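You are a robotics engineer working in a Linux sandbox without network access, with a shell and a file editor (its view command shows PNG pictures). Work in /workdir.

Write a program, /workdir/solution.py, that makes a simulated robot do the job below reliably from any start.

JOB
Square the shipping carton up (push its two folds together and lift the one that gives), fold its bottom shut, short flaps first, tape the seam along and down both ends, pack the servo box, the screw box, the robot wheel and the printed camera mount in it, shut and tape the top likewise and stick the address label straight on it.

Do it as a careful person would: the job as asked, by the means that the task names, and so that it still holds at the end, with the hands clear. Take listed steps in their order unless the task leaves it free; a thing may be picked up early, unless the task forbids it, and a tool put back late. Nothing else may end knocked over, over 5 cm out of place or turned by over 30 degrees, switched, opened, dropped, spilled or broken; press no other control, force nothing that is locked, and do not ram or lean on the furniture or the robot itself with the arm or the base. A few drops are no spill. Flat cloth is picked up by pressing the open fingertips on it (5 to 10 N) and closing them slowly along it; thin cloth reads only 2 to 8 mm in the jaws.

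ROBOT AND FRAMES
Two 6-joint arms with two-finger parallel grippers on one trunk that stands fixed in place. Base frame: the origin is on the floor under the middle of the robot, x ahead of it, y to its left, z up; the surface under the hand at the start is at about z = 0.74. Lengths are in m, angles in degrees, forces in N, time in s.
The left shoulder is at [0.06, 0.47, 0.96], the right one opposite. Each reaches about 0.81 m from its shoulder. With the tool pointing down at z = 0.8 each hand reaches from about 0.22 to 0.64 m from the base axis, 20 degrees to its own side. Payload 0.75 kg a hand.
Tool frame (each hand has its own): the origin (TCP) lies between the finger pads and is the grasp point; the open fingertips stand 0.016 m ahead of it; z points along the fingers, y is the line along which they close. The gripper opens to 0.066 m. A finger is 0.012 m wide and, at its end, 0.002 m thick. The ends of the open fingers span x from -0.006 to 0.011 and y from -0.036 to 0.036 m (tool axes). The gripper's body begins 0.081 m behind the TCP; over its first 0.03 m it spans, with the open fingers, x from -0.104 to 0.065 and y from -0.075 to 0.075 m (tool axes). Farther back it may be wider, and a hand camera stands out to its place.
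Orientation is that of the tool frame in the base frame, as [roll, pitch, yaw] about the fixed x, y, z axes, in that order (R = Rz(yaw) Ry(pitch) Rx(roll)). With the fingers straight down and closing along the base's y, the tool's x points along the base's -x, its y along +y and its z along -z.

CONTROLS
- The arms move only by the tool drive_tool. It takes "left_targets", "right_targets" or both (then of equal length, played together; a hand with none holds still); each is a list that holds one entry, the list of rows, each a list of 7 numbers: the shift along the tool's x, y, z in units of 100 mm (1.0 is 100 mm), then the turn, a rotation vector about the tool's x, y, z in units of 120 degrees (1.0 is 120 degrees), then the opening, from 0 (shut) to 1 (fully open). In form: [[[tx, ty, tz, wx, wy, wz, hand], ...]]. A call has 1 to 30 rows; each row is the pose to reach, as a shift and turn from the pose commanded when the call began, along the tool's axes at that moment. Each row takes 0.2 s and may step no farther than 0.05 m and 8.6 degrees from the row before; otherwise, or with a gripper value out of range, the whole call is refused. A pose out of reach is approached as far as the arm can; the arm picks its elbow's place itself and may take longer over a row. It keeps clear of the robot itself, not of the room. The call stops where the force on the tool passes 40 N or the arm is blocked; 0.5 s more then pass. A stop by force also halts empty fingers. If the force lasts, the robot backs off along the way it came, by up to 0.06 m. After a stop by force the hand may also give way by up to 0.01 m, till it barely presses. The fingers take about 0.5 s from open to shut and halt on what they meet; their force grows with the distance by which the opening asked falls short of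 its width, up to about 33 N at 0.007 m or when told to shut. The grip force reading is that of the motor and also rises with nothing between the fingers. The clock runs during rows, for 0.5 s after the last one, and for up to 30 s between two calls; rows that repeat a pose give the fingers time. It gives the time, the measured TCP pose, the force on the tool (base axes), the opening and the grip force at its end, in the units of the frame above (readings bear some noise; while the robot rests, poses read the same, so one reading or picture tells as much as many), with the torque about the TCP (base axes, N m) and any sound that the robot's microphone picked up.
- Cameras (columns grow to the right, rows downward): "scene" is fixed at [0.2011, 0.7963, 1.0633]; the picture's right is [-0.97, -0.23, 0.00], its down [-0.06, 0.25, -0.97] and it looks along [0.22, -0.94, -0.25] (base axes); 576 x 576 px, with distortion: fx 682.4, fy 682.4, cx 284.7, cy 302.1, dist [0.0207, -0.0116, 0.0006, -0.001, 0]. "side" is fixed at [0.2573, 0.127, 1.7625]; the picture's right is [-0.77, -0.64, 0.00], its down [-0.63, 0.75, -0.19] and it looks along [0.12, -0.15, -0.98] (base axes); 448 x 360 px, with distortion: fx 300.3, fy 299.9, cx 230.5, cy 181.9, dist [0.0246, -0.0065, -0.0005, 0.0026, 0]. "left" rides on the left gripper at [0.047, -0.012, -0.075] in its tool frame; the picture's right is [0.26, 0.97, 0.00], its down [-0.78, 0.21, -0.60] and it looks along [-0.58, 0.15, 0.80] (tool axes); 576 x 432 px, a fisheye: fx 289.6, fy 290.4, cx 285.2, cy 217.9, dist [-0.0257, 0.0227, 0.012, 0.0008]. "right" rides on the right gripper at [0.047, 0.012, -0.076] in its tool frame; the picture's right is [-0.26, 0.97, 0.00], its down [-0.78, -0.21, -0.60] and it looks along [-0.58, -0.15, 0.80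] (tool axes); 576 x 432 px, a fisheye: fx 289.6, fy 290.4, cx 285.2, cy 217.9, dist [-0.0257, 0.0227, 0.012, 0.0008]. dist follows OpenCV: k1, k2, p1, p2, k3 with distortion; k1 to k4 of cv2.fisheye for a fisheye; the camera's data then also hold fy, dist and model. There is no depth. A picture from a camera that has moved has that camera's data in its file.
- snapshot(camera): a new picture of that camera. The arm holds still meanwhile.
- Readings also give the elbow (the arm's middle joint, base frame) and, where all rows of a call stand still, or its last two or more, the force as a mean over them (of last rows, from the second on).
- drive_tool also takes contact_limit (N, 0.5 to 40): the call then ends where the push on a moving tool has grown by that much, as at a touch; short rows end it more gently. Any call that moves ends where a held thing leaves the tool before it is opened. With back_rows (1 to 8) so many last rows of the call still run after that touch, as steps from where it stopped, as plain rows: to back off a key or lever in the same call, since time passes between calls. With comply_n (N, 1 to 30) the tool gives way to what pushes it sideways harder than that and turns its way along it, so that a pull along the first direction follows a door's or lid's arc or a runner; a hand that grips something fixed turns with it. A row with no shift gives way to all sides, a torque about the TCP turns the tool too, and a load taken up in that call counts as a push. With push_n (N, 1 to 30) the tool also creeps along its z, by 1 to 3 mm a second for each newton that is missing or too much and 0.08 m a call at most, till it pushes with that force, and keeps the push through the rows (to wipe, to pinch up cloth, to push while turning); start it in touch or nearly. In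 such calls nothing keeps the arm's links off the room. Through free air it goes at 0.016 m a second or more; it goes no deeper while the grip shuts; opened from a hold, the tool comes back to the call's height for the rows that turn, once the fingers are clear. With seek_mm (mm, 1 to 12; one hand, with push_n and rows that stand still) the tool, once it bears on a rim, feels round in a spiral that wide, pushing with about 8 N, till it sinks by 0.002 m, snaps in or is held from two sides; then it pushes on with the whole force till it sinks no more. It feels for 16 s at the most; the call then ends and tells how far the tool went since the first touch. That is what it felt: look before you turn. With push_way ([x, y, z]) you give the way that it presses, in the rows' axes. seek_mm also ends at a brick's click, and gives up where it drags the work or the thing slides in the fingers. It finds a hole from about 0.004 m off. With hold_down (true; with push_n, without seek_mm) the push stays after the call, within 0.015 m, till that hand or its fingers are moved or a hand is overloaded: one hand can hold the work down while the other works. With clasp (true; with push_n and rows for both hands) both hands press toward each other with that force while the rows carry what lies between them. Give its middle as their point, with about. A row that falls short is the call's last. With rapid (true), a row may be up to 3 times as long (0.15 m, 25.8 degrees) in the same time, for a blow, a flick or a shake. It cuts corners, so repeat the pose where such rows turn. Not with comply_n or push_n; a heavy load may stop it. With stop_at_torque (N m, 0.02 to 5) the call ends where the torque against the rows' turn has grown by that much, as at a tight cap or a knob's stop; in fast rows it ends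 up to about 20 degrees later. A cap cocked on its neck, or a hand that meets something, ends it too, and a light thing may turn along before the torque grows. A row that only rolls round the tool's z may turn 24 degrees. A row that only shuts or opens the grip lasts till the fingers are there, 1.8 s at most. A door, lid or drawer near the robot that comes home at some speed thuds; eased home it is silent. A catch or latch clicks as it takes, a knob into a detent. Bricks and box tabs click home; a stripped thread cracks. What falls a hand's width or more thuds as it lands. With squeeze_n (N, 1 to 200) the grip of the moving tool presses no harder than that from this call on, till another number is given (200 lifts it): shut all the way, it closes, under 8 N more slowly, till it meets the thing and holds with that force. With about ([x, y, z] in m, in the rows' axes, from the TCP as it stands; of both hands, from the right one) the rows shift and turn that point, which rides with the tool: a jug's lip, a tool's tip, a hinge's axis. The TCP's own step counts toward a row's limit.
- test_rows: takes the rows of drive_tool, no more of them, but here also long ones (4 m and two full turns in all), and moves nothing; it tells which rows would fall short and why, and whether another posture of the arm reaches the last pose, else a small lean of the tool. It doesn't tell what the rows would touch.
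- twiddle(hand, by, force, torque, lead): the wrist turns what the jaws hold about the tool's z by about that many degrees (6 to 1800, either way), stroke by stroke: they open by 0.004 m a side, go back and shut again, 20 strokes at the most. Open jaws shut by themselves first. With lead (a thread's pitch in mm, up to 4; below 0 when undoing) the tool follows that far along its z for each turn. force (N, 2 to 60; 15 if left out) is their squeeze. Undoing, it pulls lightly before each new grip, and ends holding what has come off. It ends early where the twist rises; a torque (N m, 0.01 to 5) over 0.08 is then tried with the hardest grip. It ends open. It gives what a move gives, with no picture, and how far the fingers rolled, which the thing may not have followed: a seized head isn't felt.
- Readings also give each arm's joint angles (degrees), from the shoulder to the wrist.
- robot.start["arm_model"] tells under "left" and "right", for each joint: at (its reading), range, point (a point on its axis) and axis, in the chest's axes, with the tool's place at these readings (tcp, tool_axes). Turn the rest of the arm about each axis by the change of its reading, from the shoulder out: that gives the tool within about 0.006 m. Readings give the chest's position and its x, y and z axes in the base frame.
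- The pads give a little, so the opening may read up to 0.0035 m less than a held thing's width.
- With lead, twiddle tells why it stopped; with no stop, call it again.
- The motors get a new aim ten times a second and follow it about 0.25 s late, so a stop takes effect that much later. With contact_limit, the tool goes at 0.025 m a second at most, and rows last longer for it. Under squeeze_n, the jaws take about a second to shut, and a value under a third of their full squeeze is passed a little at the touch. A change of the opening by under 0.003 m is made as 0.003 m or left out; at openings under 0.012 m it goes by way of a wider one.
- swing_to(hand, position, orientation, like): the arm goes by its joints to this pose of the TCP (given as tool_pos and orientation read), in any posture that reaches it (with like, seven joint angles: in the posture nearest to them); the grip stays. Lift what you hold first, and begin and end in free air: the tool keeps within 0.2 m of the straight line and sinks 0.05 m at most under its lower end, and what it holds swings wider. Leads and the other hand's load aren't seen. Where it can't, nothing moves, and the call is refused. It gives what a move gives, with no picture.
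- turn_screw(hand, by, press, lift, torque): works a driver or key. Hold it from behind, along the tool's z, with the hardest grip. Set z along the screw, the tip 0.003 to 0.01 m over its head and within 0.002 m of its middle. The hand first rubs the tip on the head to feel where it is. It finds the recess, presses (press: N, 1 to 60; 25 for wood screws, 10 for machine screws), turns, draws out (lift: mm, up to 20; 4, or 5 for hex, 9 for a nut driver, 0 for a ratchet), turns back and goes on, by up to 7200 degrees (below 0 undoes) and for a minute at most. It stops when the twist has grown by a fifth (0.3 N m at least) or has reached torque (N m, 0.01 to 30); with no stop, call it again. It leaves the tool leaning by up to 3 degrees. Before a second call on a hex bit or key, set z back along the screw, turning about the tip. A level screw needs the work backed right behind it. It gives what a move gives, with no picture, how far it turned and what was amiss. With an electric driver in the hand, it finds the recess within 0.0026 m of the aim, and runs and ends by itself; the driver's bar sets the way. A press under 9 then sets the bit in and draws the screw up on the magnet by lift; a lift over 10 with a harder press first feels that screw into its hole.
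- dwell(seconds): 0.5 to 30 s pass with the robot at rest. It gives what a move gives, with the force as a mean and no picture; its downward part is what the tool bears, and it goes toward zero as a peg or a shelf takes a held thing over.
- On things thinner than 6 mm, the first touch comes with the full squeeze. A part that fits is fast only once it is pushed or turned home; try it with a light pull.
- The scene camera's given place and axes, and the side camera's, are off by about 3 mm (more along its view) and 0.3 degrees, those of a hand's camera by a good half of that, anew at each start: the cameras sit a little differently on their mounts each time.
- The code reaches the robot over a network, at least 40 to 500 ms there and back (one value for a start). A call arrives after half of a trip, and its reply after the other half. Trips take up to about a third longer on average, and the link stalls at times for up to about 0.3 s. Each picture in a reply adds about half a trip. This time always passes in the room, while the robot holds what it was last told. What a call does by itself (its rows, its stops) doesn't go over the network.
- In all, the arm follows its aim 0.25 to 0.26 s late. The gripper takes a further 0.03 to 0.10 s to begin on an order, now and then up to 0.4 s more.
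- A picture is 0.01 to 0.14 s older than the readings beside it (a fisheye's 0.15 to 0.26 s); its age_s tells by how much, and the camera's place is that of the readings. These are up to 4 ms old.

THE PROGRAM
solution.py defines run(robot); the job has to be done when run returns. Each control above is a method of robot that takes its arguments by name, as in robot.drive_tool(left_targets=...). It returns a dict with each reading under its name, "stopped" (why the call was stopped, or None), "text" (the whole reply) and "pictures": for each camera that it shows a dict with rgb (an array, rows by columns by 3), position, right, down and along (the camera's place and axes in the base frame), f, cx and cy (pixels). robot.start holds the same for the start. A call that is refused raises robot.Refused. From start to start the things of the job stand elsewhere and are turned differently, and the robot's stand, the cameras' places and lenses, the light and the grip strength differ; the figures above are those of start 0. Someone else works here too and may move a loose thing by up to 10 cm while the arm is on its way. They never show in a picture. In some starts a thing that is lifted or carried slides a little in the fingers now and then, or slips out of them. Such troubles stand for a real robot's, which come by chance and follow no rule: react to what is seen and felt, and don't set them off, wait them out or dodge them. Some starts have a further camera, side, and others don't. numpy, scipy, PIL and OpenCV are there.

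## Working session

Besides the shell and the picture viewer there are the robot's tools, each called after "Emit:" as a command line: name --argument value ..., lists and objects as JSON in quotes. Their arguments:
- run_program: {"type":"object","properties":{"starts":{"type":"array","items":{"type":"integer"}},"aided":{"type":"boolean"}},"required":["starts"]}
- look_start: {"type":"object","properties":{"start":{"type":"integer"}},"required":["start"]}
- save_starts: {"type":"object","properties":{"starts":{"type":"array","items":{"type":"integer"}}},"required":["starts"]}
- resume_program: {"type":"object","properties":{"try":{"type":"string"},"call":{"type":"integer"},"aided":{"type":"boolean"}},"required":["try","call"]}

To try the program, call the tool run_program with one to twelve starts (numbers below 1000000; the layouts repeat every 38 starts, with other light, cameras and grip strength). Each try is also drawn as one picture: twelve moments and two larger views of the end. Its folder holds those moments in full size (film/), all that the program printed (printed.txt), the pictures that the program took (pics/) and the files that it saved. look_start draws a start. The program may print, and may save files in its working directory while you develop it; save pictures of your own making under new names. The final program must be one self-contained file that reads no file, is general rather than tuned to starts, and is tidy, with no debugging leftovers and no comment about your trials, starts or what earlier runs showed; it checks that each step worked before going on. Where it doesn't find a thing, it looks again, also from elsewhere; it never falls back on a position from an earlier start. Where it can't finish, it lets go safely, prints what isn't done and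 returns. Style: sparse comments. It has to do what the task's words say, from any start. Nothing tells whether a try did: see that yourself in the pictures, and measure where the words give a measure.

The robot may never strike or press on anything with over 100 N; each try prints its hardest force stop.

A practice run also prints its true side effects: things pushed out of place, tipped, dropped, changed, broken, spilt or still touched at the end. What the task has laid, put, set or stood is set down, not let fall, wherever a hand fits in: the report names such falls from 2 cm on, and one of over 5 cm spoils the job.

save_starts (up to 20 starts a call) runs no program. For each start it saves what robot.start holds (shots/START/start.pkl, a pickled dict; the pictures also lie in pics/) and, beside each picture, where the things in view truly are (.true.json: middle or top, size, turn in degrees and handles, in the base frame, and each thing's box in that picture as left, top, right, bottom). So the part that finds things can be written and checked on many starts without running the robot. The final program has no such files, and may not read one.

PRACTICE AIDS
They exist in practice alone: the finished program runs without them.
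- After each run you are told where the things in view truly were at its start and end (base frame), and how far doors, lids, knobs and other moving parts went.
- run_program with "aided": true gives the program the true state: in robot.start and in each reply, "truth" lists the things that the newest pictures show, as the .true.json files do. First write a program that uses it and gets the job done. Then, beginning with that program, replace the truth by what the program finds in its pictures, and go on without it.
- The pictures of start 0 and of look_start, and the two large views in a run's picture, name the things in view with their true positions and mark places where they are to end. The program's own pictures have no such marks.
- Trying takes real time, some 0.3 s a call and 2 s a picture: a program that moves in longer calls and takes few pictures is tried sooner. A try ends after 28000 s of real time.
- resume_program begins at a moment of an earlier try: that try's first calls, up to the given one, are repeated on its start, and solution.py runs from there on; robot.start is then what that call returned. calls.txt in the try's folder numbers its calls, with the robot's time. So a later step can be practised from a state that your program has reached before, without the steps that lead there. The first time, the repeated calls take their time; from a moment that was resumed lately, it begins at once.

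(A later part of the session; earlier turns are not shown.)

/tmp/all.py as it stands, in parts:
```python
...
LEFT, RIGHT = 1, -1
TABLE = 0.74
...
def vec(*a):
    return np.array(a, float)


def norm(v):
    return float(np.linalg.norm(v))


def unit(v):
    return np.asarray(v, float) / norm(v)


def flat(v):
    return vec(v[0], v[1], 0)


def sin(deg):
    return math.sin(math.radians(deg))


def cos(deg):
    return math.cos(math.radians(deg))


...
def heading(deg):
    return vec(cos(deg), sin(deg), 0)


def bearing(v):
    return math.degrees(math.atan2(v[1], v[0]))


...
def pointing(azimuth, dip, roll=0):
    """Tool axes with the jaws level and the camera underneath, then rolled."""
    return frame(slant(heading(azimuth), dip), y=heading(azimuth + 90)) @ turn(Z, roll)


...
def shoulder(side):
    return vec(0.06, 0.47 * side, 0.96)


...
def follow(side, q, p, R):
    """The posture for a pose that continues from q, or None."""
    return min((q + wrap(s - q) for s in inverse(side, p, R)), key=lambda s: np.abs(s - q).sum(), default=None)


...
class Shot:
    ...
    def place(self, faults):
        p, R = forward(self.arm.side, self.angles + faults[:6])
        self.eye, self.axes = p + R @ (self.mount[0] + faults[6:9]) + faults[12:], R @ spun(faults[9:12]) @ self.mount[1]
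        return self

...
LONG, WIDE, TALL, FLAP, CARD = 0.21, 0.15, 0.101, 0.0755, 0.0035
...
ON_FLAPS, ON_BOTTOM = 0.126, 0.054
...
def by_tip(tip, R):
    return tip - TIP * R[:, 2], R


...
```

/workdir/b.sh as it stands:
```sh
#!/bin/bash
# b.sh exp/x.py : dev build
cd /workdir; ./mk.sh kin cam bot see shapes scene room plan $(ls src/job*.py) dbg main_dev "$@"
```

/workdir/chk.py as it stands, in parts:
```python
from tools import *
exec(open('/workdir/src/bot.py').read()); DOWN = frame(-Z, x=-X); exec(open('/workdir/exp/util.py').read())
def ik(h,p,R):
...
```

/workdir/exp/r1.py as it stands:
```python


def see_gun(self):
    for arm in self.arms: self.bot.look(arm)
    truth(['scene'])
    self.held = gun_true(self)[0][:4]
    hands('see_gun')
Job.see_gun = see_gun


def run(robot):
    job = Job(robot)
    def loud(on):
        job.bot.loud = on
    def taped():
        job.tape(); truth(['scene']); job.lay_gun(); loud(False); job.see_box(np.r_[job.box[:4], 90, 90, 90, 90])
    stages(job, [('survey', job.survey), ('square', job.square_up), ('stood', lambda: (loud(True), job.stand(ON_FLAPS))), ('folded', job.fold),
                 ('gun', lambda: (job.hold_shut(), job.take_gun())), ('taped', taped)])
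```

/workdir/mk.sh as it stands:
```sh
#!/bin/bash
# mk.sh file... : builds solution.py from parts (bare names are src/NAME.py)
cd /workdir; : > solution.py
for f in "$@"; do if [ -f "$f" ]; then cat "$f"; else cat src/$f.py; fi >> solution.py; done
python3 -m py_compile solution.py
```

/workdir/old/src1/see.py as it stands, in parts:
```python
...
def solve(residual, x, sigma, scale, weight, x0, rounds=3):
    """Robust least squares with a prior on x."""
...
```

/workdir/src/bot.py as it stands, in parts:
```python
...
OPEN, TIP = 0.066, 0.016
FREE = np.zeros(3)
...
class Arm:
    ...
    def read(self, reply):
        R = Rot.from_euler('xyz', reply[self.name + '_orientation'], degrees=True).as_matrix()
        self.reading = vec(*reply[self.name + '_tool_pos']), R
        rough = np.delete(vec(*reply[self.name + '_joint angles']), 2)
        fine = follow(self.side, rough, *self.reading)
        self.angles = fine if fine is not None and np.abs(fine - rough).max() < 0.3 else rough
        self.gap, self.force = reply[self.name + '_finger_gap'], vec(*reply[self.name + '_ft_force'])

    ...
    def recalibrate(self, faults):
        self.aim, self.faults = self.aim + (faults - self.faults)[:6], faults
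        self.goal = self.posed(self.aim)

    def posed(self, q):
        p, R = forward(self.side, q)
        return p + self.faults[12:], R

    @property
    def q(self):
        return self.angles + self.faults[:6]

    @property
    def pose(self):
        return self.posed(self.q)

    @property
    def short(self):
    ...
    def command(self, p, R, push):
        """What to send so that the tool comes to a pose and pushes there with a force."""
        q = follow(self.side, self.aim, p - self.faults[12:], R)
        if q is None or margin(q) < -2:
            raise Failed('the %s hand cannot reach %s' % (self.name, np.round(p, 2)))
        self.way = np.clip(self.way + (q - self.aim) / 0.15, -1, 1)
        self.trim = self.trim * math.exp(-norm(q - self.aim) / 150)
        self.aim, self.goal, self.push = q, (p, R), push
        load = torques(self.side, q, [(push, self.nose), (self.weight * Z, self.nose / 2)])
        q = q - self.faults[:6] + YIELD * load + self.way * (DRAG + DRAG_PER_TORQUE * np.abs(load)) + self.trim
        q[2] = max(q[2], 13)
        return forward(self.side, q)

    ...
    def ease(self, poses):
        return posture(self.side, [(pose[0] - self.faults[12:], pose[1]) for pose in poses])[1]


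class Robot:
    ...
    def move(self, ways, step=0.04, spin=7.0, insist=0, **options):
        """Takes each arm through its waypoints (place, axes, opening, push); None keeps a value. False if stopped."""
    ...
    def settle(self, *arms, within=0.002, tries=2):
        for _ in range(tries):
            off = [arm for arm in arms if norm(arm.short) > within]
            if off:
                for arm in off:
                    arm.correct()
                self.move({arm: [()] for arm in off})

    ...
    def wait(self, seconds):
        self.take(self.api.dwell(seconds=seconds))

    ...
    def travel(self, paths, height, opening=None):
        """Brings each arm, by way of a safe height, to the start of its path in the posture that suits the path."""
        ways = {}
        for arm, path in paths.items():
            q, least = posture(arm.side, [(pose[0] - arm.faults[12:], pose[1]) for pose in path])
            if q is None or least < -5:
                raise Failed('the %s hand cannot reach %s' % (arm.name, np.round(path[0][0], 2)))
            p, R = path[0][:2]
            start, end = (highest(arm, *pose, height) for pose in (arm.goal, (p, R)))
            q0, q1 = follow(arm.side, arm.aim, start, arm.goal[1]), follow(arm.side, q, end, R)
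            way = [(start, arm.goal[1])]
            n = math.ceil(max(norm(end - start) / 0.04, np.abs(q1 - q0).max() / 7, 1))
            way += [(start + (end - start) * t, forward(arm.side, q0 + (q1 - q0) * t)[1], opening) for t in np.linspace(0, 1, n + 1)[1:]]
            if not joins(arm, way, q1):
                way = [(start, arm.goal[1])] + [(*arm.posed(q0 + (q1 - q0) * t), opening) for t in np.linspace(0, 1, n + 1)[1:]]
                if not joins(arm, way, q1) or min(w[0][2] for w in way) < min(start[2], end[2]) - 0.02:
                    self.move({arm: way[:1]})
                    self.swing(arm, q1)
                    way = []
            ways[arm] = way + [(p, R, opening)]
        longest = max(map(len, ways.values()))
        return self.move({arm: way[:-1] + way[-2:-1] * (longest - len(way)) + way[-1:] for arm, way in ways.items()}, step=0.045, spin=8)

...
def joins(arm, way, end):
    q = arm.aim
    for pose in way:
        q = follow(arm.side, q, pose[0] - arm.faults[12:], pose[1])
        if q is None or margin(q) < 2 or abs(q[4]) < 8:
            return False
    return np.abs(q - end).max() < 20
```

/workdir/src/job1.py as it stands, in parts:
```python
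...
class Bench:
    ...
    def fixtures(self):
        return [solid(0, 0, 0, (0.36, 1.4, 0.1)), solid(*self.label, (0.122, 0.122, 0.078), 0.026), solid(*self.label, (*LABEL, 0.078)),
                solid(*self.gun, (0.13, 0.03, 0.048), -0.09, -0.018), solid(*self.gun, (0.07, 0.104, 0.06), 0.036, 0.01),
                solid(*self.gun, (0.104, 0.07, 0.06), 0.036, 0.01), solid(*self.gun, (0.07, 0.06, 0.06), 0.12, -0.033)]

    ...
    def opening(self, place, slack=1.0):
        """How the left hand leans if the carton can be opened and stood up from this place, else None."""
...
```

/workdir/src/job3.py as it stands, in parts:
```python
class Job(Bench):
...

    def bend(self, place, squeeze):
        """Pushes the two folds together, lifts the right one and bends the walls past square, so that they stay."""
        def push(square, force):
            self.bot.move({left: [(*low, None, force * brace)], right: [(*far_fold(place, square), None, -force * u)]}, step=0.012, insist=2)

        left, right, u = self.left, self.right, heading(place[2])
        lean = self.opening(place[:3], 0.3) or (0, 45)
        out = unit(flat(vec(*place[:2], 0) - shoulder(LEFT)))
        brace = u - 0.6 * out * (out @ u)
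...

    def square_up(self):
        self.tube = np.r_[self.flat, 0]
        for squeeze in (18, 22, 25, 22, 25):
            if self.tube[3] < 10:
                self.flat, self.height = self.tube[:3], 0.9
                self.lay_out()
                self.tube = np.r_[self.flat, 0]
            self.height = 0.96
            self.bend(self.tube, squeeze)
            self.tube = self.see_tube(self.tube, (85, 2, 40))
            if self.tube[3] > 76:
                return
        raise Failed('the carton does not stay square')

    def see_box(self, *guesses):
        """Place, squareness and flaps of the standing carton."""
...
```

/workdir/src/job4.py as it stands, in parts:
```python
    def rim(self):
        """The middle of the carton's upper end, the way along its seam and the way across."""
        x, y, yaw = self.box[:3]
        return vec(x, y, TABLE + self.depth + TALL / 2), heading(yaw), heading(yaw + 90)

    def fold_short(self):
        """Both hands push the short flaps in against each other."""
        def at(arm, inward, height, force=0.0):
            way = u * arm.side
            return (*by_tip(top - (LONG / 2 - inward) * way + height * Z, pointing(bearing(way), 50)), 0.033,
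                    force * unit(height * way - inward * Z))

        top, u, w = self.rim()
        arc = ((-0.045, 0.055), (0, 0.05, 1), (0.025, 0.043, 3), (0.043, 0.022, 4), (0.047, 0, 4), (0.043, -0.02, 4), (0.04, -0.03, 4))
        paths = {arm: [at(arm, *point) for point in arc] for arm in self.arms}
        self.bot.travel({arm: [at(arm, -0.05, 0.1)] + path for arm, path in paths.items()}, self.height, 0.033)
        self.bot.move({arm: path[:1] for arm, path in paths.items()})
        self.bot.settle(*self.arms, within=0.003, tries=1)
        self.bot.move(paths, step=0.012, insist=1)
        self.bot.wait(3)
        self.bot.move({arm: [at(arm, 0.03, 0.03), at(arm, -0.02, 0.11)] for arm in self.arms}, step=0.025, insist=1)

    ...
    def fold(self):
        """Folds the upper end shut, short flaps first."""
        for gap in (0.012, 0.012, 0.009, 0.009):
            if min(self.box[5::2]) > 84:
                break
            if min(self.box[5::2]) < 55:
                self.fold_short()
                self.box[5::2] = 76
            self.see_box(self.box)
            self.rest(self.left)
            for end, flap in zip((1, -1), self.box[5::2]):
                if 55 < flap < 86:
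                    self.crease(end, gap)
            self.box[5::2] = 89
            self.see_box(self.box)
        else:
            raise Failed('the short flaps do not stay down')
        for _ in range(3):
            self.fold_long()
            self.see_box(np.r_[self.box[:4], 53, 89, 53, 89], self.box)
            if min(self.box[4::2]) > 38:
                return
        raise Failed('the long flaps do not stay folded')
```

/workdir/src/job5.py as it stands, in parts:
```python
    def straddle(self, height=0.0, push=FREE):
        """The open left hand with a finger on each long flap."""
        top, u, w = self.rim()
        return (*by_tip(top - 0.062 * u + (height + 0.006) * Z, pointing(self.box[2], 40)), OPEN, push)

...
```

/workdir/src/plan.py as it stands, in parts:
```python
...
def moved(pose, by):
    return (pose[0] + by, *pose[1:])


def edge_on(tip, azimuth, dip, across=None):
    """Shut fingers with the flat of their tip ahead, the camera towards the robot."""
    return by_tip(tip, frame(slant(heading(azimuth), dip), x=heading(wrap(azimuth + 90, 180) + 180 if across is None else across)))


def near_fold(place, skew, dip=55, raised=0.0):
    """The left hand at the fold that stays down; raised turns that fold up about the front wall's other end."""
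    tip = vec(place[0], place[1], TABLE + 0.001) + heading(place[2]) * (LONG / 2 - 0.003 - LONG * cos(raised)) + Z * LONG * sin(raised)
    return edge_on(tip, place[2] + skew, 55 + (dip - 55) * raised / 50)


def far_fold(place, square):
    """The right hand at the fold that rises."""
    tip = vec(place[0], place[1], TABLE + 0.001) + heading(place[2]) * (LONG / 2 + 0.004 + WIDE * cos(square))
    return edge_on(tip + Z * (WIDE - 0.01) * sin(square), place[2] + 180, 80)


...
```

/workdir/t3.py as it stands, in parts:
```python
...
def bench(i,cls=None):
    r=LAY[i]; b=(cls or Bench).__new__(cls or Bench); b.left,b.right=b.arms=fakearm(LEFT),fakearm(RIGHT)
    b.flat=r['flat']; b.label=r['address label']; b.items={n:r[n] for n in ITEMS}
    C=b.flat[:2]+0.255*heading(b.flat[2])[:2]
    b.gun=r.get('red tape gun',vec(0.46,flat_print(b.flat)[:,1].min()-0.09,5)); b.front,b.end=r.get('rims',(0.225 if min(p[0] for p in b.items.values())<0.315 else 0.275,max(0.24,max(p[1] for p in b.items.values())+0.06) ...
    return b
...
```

```bash
cd /workdir && ls -t exp | head -5; ls runs/050_start7 | head -20; cat runs/050_start7/say.txt | tail -30; ls runs/050_start7/*.py 2>/dev/null; cat exp/r2.py | head -50
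```

```text
r2.py
r1.py
e21.py
e20.py
e19.py
calls.txt
ck_laid.pkl
film
film.png
log.jsonl
pics
printed.txt
say.txt
solution.py
105 #55 fit [  0.398  -0.15  -68.792] share 0.81 [0.399, -0.147, 0.742] -68.0 lw=2
121 #61 fit [  0.391  -0.109 -67.931] share 0.79 [0.393, -0.106, 0.742] -68.0 lw=2
121 #61 MARK laid
142 #76 STOP stopped in row 1 (right hand): the arm was blocked; the commanded pose is now the measured
157 #89 TRIAL 55 80 0 z 2.9 0.5 got 0.6 12:2.0 15:2.0 18:2.0 20:2.0 -1:2.0 0:2.0 -0:2.0 moved [ -2 -16] end 2.0
184 #113 TRIAL 55 55 6 z 2.9 1.1 got 7.4 12:4.9 16:8.5 moved [ 0 -2] end 2.0
208 #136 TRIAL 55 55 7.5 z 2.9 1.3 got 7.8 15:2.0 11:8.0 moved [ 1 -1] end 2.0
237 #162 TRIAL 65 55 6 z 2.8 1.4 got 6.0 11:2.0 16:4.0 14:7.7 moved [ 0 -1] end 2.0
260 #182 STOP stopped in row 1 (right hand): the arm was blocked; the commanded pose is now the measured
274 #195 TRIAL 65 55 4.5 z 2.7 1.0 got 3.1 10:2.0 18:2.0 16:2.0 17:2.0 23:2.0 0:2.0 8:2.0 moved [0 0] end 2.0
295 #213 STOP stopped in row 1 (right hand): the arm was blocked; the commanded pose is now the measured
307 #224 TRIAL 65 70 0 z 2.6 0.8 got 0.5 7:2.0 11:2.0 15:2.0 13:2.0 16:2.0 18:2.0 -0:2.0 moved [-9 10] end 2.0
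334 #247 TRIAL 45 55 6 z 3.2 1.3 got 6.5 13:2.0 14:7.9 moved [ 0 -3] end 2.0
352 #262 STOP stopped in row 1 (right hand): the arm was blocked; the commanded pose is now the measured
366 #275 TRIAL 65 92 0 z 2.6 -0.0 got 0.6 12:2.0 15:2.0 18:2.0 19:2.0 -1:2.0 -0:2.0 -0:2.0 moved [ 17 -28] end 2.0
runs/050_start7/solution.py


def run(robot):
    job = Job(robot); restore(job, '/workdir/runs/050_start7/ck_laid.pkl')
    bot, left, right = job.bot, job.left, job.right
    truth(['scene'])
    place = job.flat; u, w = heading(place[2]), heading(place[2] + 90); c = vec(*place[:2], TABLE + 0.009)
    pin = pressing(LEFT, [place, place], vec(-0.05, 0, 0), 55)[0]
    bot.travel({left: [moved(pin, 0.02 * Z), pin]}, 0.9, 0); bot.move({left: [(*pin, None, -20 * Z)]}, step=0.01)
    tests = [('+x %d' % d, (0.2, 0), pointing(10, d), 0.033) for d in (80, 72, 64, 56, 48)] + [('-x %d' % d, (0.2, 0), pointing(10, d, 180), 0.033) for d in (62, 56, 51, 46)]
    tests += [('edge %d' % d, (0.2, 0), edge_on(c, 0, d, -90)[1], 0) for d in (54, 48, 42)] + [('edge open %d' % d, (0.2, 0), edge_on(c, 0, d, -90)[1], 0.02) for d in (75, 62, 50)]
    for name, spot, R, gap in tests:
        tip = c + spot[0] * u + spot[1] * w
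        t = unit(np.cross(Z, tip - shoulder(RIGHT))); K = 88 / norm(flat(tip - shoulder(RIGHT))) ** 2
        if right.ease([by_tip(tip, R)]) < 2: say('no reach', name); continue
        bot.travel({right: [by_tip(tip + 0.02 * Z, R)]}, 0.85, gap); bot.settle(right)
        bot.move({right: [(*by_tip(tip, R), None, -7 * Z)]}, step=0.01)
        p0, c0, out = right.pose[0], truth()['shipping carton']['centre'], []
        for d in (0.01,):
            bot.move({right: [by_tip(tip + d * t, R)]}, step=0.01)
            went = (right.pose[0] - p0) @ t
            out.append('%.1f/%.1f' % (went * 1000, (d - went) * K))
        say(name, 'z %.1f' % (1000 * (p0 + TIP * R[:, 2] - tip)[2]), 'Fz %.0f' % right.force[2], *out, 'carton', mm(np.array(truth()['shipping carton']['centre']) - c0))
        bot.move({right: [(*right.pose, None, FREE), moved(right.pose, 0.04 * Z)]}, step=0.02)
```

```bash
cd /workdir && sed -n '/^def run(robot)/,$p' runs/050_start7/solution.py; grep -h TRIAL runs/050_start[25]/say.txt
```

```text
def run(robot):
    job = Job(robot)
    job.survey(); job.height = 0.9; job.lay_out(); mark(job, 'laid')
    bot, left, right = job.bot, job.left, job.right
    def now():
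        T = truth(); c = T['shipping carton']
        return vec(*c['centre'][:2], c['yaw']), T['left wall']['now'] if 'left wall' in T else 180 - T['back wall']['now']
    first = True
    skew = (job.opening(job.flat, 0.3) or (0, 45))[0]
    for ld, lh, rd, rh in ((55, 0, 80, 0), (55, 0, 55, 6), (55, 0, 55, 7.5), (65, 0, 55, 6), (65, 0, 55, 4.5), (65, 0, 70, 0), (45, 0, 55, 6), (65, 0, 92, 0)):
        truth(['scene'])
        place = now()[0]; u = heading(place[2]); c = vec(*place[:2], TABLE)
        def L(s, h): return edge_on(c + u * (-0.107 - s) + h * Z, place[2] + skew, ld)
        def R(s, h): return edge_on(c + u * (0.258 + s) + h * Z, place[2] + 180, rd)
        if left.ease([L(0, 0)]) < 3: say('no reach', ld); continue
        bot.travel({left: [L(0.012, 0.015)], right: [R(0.012, 0.015)]}, 0.9 if first else 0, 0); first = False
        bot.settle(left, right)
        bot.move({left: [L(0.012, -0.004)], right: [R(0.012, -0.004)]}, step=0.007)
        zl, zr = ((a.pose[0] + TIP * a.pose[1][:, 2])[2] - TABLE for a in job.arms)
        hl, hr = zl - 0.001, zr + rh / 1000 - 0.001 * (rh == 0)
        if rh:
            bot.move({right: [R(0.008, hr)]}); bot.settle(right, within=0.0006, tries=3)
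        def push(force, lift):
            bot.move({left: [(*L(-0.001, hl), None, 0.5 * force * u)], right: [(*R(-0.001 - 0.0, hr + lift), None, -force * u)]}, step=0.012, insist=1)
        push(0, 0); push(4, 0); push(8, 0)
        got = (right.pose[0] + TIP * right.pose[1][:, 2])[2] - TABLE - zr
        push(12, 0); push(12, 0.008); push(12, 0.018)
        out = []
        for force in np.arange(15, 38, 3.5):
            push(force, 0.018); out.append('%.0f:%.1f' % (right.force @ u, now()[1]))
            if now()[1] > 5.5 or bot.stopped: break
        for f in (28, 24, 20, 16, 12, 8):
            if f < force: push(f, 0.018)
        push(6, 0.008); push(4, 0.001); push(0, 0.001)
        bot.move({left: [L(0.015, hl + 0.002), L(0.015, 0.015)], right: [R(0.015, hr + 0.002), R(0.015, 0.015)]}, step=0.015)
        say('TRIAL', ld, rd, rh, 'z %.1f %.1f got %.1f' % (zl * 1000, zr * 1000, got * 1000), *out, 'moved', mm(now()[0] - place)[:2], 'end %.1f' % now()[1])
130 #82 TRIAL 55 80 0 z 3.6 -1.4 got 0.2 12:2.0 14:2.0 17:2.0 18:2.0 20:2.0 23:2.0 -1:2.0 moved [ -3 -19] end 2.0
164 #114 TRIAL 55 55 6 z 3.6 19.5 got 7.7 3:2.0 3:2.0 3:2.0 3:2.0 1:2.0 2:2.0 1:2.0 moved [0 2] end 2.0
198 #146 TRIAL 55 55 7.5 z 3.4 20.1 got 8.0 4:2.0 2:2.0 2:2.0 2:2.0 0:2.0 1:2.0 2:2.0 moved [-1  1] end 2.0
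231 #178 TRIAL 65 55 6 z 3.5 19.8 got 7.9 3:2.0 1:2.0 3:2.0 3:2.0 3:2.0 2:2.0 3:2.0 moved [-1  2] end 2.0
263 #210 TRIAL 65 55 4.5 z 3.3 19.7 got 4.8 1:2.0 3:2.0 3:2.0 0:2.0 2:2.0 2:2.0 2:2.0 moved [0 1] end 2.0
292 #237 TRIAL 65 70 0 z 3.2 -1.3 got 0.7 12:2.0 14:2.0 14:2.0 18:2.0 22:2.0 22:2.0 3:2.0 moved [-7 22] end 2.0
326 #269 TRIAL 45 55 6 z 3.7 -0.7 got 3.8 7:2.0 9:2.0 11:2.0 15:2.0 17:2.0 18:2.0 23:2.0 moved [ 95 -23] end 2.0
92 #71 TRIAL 55 80 0 z 2.5 -1.2 got 0.7 13:2.0 14:2.0 16:2.0 18:2.0 23:2.0 -1:2.0 -0:2.0 moved [-9 17] end 2.0
112 #94 TRIAL 55 55 6 z 2.6 -0.5 got 6.5 13:2.0 16:8.1 moved [0 1] end 2.0
131 #116 TRIAL 55 55 7.5 z 2.4 -0.8 got 7.8 11:3.4 13:8.5 moved [-2  2] end 2.0
151 #139 TRIAL 65 55 6 z 2.4 -0.5 got 6.5 13:2.0 17:4.1 17:7.8 moved [-1  0] end 2.0
179 #171 TRIAL 65 55 4.5 z 2.5 -0.5 got 5.8 1:2.0 2:2.0 3:2.0 2:2.0 1:2.0 1:2.0 0:2.0 moved [-17  29] end 2.0
204 #199 TRIAL 65 70 0 z 2.5 -1.2 got 0.5 13:2.0 13:2.0 17:2.0 18:2.0 20:2.0 -0:2.0 -0:2.0 moved [-11  14] end 2.0
233 #230 TRIAL 45 55 6 z 8.7 -0.9 got 6.7 2:2.0 1:2.0 1:2.0 1:2.0 0:2.0 1:2.0 0:2.0 moved [-17  22] end 2.0
260 #258 TRIAL 65 92 0 z 2.6 -1.6 got 0.3 13:2.0 17:2.0 18:2.0 21:2.0 -3:2.0 -3:2.0 -1:2.0 moved [-9 15] end 2.0
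```

```bash
cd /workdir && python - <<'E'
import re
def sub(f,a,b,n=1):
    s=open(f).read(); assert s.count(a)>=1,(f,a); open(f,'w').write(s.replace(a,b) if n==0 else s.replace(a,b,n))
sub('src/plan.py','''    """The right hand at the fold that rises."""
    tip = vec(place[0], place[1], TABLE + 0.001) + heading(place[2]) * (LONG / 2 + 0.004 + WIDE * cos(square))
    return edge_on(tip + Z * (WIDE - 0.01) * sin(square), place[2] + 180, 80)''','''    """The right hand with the edge of its tip in the fold that rises."""
    tip = vec(place[0], place[1], TABLE + 0.0077) + heading(place[2]) * (LONG / 2 + 0.003 + WIDE * cos(square))
    return edge_on(tip + Z * (WIDE - 0.017) * sin(square), place[2] + 180, 70)''')
sub('src/job1.py','0.104, 0.06), 0.036','0.104, 0.058), 0.036'); sub('src/job1.py','0.07, 0.06), 0.036','0.07, 0.058), 0.036'); sub('src/job1.py','(0.07, 0.06, 0.06), 0.12','(0.07, 0.06, 0.058), 0.12')
s=open('src/job3.py').read()
a=s.index('    def bend('); b=s.index('    def square_up(')
s=s[:a]+'''    def bend(self, place, squeeze, higher):
        """Pushes the two folds together, lifts the right one and bends the walls past square, so that they stay."""
        def push(square, force):
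            self.bot.move({left: [(*low, None, 0.5 * force * u)], right: [(*moved(far_fold(place, square), lift), None, -force * u)]},
                          step=0.012, insist=2)

        left, right, u = self.left, self.right, heading(place[2])
        lean = self.opening(place[:3], 0.3) or (0, 45)
        out = unit(flat(vec(*place[:2], 0) - shoulder(LEFT)))
        brace, first = u - 0.6 * out * (out @ u), place[3] * (place[3] > 10)
        low, rising = near_fold(place, *lean), [near_fold(place, *lean, raised) for raised in (5, 10, 18, 26, 34, 42, 50)]
        starts = {left: moved(low, -0.013 * u), right: moved(far_fold(place, first), 0.013 * u)}
        self.bot.travel({left: [moved(starts[left], 0.015 * Z), low] + rising,
                         right: [moved(starts[right], 0.01 * Z), far_fold(place, 45), far_fold(place, 86)]}, self.height, 0)
        self.bot.settle(left, right)
        self.bot.move({left: [moved(starts[left], -0.005 * Z)], right: [moved(starts[right], -0.0117 * Z * (not first))]}, step=0.007)
        level = np.clip([arm.pose[0][2] - starts[arm][0][2] for arm in self.arms], -0.012, (0.005, -0.003))
        low, lift = moved(low, (level[0] - 0.001) * Z), (level[1] + 0.0077 + higher) * Z * (not first)
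        self.bot.move({right: [moved(starts[right], lift - 0.004 * u)]})
        self.bot.settle(right, within=0.0006, tries=3)
        for force in (0, 4, 8):
            push(first, force)
        if not first:
            for square, force in [(0, 12), (3.5, 12)] + [(7.5, force) for force in np.arange(12, squeeze + 1, 3.5)]:
                push(square, force)
        for square in (10, 14, 19, 25, 32, 40, 50, 62, 74, 86):
            if square > first:
                push(square, np.interp(square, (10, 35, 86), (12 if first else squeeze, 10, 8)))
            span = norm(right.pose[0] + TIP * right.pose[1][:, 2] - left.pose[0] - TIP * left.pose[1][:, 2])
            if square == 32 and not first and span > 0.359:
                for square in (20, 10, 0):
                    push(square, 6)
                break
        else:
            self.bot.move({left: [(*moved(pose, 0.003 * u), None, 8 * brace) for pose in rising]}, step=0.012, insist=2)
            self.bot.wait(6)
            self.bot.move({left: [(*pose, None, 2 * brace) for pose in rising[::-1] + [moved(low, 0.004 * Z)]]}, step=0.015, insist=2)
        self.bot.move({arm: [(None, None, None, FREE), moved(arm.goal, way + 0.02 * Z), moved(arm.goal, way + 0.08 * Z)]
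                       for arm, way in ((left, -0.03 * u), (right, 0.05 * u * (square > 40) + 0.005 * u))}, step=0.015, insist=2)

'''+s[b:]
s=s.replace("for squeeze in (18, 22, 25, 22, 25):","for squeeze, higher in ((22.5, 0), (22.5, 0.001), (26, 0), (26, -0.001), (26, 0.002)):").replace("self.bend(self.tube, squeeze)","self.bend(self.tube, squeeze, higher)")
open('src/job3.py','w').write(s)
# robust posture following
sub('src/bot.py','''    @property
    def q(self):''','''    def solve(self, q, p, R):
        return follow(self.side, q, p - self.faults[12:], R)

    @property
    def q(self):''')
sub('src/bot.py',"q = follow(self.side, self.aim, p - self.faults[12:], R)","q = self.solve(self.aim, p, R)")
sub('src/bot.py',"q = follow(arm.side, q, pose[0] - arm.faults[12:], pose[1])","q = arm.solve(q, *pose[:2])")
sub('src/bot.py',"q0, q1 = follow(arm.side, arm.aim, start, arm.goal[1]), follow(arm.side, q, end, R)","q0, q1 = arm.solve(arm.aim, start, arm.goal[1]), arm.solve(q, end, R)")
sub('src/job4.py','''        def at(arm, inward, height, force=0.0):
            way = u * arm.side
            return (*by_tip(top - (LONG / 2 - inward) * way + height * Z, pointing(bearing(way), 50)), 0.033,''','''        def at(arm, inward, height, dip, force=0.0):
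            way = u * arm.side
            return (*by_tip(top - (LONG / 2 - inward) * way + height * Z, pointing(bearing(way), dip)), 0.033,''')
sub('src/job4.py','''        arc = ((-0.045, 0.055), (0, 0.05, 1), (0.025, 0.043, 3), (0.043, 0.022, 4), (0.047, 0, 4), (0.043, -0.02, 4), (0.04, -0.03, 4))
        paths = {arm: [at(arm, *point) for point in arc] for arm in self.arms}
        self.bot.travel({arm: [at(arm, -0.05, 0.1)] + path''','''        arc = ((-0.04, 0.055, 32), (-0.003, 0.054, 32, 1), (0.024, 0.047, 38, 3), (0.043, 0.026, 46, 4), (0.047, 0.004, 52, 4),
               (0.043, -0.018, 56, 4), (0.04, -0.028, 58, 4))
        paths = {arm: [at(arm, *point) for point in arc] for arm in self.arms}
        self.bot.travel({arm: [at(arm, -0.05, 0.1, 32)] + path''')
sub('src/job4.py',"[at(arm, 0.03, 0.03), at(arm, -0.02, 0.11)]","[at(arm, 0.03, 0.03, 55), at(arm, -0.02, 0.11, 55)]")
sub('src/job4.py','''                self.fold_short()
                self.box[5::2] = 76
            self.see_box(self.box)
''','''                self.fold_short()
                self.see_box(np.r_[self.box[:3], 90, 0, 76, 0, 76], self.box)
''')
sub('src/job4.py','''            self.box[5::2] = 89
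            self.see_box(self.box)''','''            self.see_box(np.r_[self.box[:3], 90, 0, 89, 0, 89], self.box)''')
sub('src/job5.py',"(height + 0.006) * Z, pointing(self.box[2], 40))","(height + 0.008) * Z, pointing(self.box[2], 50))")
E
cat > t7.py <<'E'
from t3 import *
b=bench(1,Job)
for depth in (ON_FLAPS,ON_BOTTOM):
  for site in ((0.33,-0.14,-82),(0.37,-0.14,-82),(0.37,-0.17,-90),(0.35,-0.15,-75)):
    b.box=np.r_[site,90,0,0,0,0]; b.depth=depth; top,u,w=b.rim()
    def at(arm, inward, height, dip, force=0.0):
        way = u * arm.side
        return by_tip(top - (LONG / 2 - inward) * way + height * Z, pointing(bearing(way), dip))
    arc = ((-0.05,0.1,32),(-0.04, 0.055, 32), (-0.003, 0.054, 32, 1), (0.024, 0.047, 38, 3), (0.043, 0.026, 46, 4), (0.047, 0.004, 52, 4),(0.043, -0.018, 56, 4), (0.04, -0.028, 58, 4))
    print(depth,site,[round(a.ease([at(a,*p) for p in arc])) for a in b.arms], round(b.left.ease([b.straddle(0.08),b.straddle()])))
E
python t7.py; python t3.py | awk '{printf "%s | ", $0}' | sed 's/  */ /g' | cut -c1-3500
```

```text
0.126 (0.33, -0.14, -82) [19, 39] 29
0.126 (0.37, -0.14, -82) [23, 42] 34
0.126 (0.37, -0.17, -90) [23, 39] 29
0.126 (0.35, -0.15, -75) [10, 36] 28
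0.054 (0.33, -0.14, -82) [15, 35] 20
0.054 (0.37, -0.14, -82) [19, 39] 25
0.054 (0.37, -0.17, -90) [18, 34] 24
0.054 (0.35, -0.15, -75) [8, 41] 18
0 [ 0.35 -0.14] [ 0.43 -0.12 -117. ] -> [ 0.36 -0.1 -95. ] (0, 55) 0.3 | 1 [ 0.365 -0.14 ] [ 0.39 -0.04 -77. ] -> ok (-12, 55) 0.1 | 2 [ 0.365 -0.14 ] [ 0.46 -0.22 -112. ] -> [ 0.38 -0.21 -80. ] (0, 45) 1.5 | 3 [ 0.35 -0.14] [ 0.46 -0.1 -109. ] -> [ 0.42 -0.07 -100. ] (0, 55) 0.2 | 4 [ 0.35 -0.14] [ 0.43 0. -92. ] -> [ 0.42 -0.01 -95. ] (0, 55) 0.2 | 5 [ 0.35 -0.14] [ 0.35 -0.1 -63. ] -> ok (-24, 55) 0.1 | 6 [ 0.37 -0.14] [ 0.46 -0.09 -97. ] -> [ 0.44 -0.09 -90. ] (0, 55) 0.1 | 7 [ 0.35 -0.14] [ 0.4 -0.15 -68. ] -> [ 0.41 -0.09 -70. ] (-24, 55) 0.2 | 8 [ 0.365 -0.14 ] [ 0.52 -0.25 -123. ] -> [ 0.41 -0.15 -85. ] (0, 55) 0.8 | 9 [ 0.35 -0.14] [ 0.41 -0.14 -111. ] -> [ 0.39 -0.13 -95. ] (0, 55) 0.3 | 10 [ 0.35 -0.14] [ 0.42 -0.22 -90. ] -> [ 0.36 -0.18 -85. ] (0, 55) 0.4 | 11 [ 0.365 -0.14 ] [ 0.4 -0.09 -68. ] -> ok (-24, 55) 0.1 | 12 [ 0.37 -0.14] [ 0.42 -0.16 -90. ] -> [ 0.42 -0.15 -80. ] (0, 55) 0.2 | 13 [ 0.365 -0.14 ] [ 0.55 -0.18 -101. ] -> [ 0.41 -0.13 -90. ] (0, 55) 0.4 | 14 [ 0.35 -0.14] [ 0.38 -0.06 -115. ] -> [ 0.38 -0.07 -95. ] (0, 55) 0.2 | 15 [ 0.365 -0.14 ] [ 0.41 -0.12 -66. ] -> ok (-24, 55) 0.1 | 16 [ 0.35 -0.14] [ 0.39 -0.17 -108. ] -> [ 0.36 -0.15 -95. ] (0, 55) 0.3 | 17 [ 0.365 -0.14 ] [ 0.4 -0.25 -68. ] -> [ 0.38 -0.19 -70. ] (-12, 45) 0.2 | 18 [ 0.35 -0.155] [ 0.44 -0.2 -106. ] -> [ 0.36 -0.24 -85. ] (0, 35) 3.4 | 19 [ 0.35 -0.14] [ 0.38 -0.15 -71. ] -> ok (-24, 55) 0.1 | 20 [ 0.365 -0.14 ] [ 0.42 -0.19 -77. ] -> [ 0.38 -0.18 -85. ] (0, 55) 0.2 | 21 [ 0.365 -0.14 ] [ 0.46 -0.2 -91. ] -> [ 0.38 -0.18 -85. ] (0, 55) 0.3 | 22 [ 0.365 -0.14 ] [ 0.46 -0.18 -90. ] -> [ 0.41 -0.13 -90. ] (0, 55) 0.2 | 23 [ 0.35 -0.14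] [ 0.41 -0.06 -85. ] -> ok (0, 55) 0.1 | 24 none [ 0.365 -0.24 -82. ] | 25 [ 0.365 -0.14 ] [ 0.42 -0.05 -69. ] -> ok (-24, 55) 0.1 | 26 [ 0.365 -0.14 ] [ 0.52 -0.12 -90. ] -> [ 0.44 -0.07 -95. ] (0, 55) 0.2 | 27 [ 0.35 -0.14] [ 0.4 -0.15 -106. ] -> [ 0.36 -0.15 -95. ] (0, 55) 0.3 | 28 [ 0.365 -0.14 ] [ 0.49 -0.22 -81. ] -> [ 0.42 -0.15 -70. ] (-12, 55) 0.4 | 29 [ 0.365 -0.14 ] [ 0.52 -0.13 -95. ] -> [ 0.45 -0.1 -70. ] (-12, 55) 0.3 | 30 [ 0.35 -0.14] [ 0.42 -0.22 -90. ] -> [ 0.36 -0.18 -85. ] (0, 55) 0.4 | 31 [ 0.365 -0.14 ] [ 0.45 -0.12 -67. ] -> ok (-12, 55) 0.1 | 32 [ 0.35 -0.14] [ 0.35 -0.19 -81. ] -> ok (-12, 55) 0.1 | 33 [ 0.35 -0.14] [ 0.41 -0.17 -105. ] -> [ 0.39 -0.13 -95. ] (0, 55) 0.3 | 34 [ 0.365 -0.14 ] [ 0.45 -0.08 -82. ] -> [ 0.38 -0.07 -85. ] (-12, 55) 0.3 | 35 [ 0.35 -0.14] [ 0.38 -0.15 -100. ] -> ok (0, 55) 0.1 | 36 [ 0.35 -0.14] [ 0.42 -0.22 -90. ] -> [ 0.36 -0.18 -85. ] (0, 55) 0.3 | 37 [ 0.365 -0.14 ] [ 0.36 -0.12 -5. ] -> [ 0.39 0. -65. ] (-24, 55) 0.2 | 
```

```bash
cd /workdir && ./b.sh exp/r1.py && python -c "import solution"
```

```text
(no output)
```

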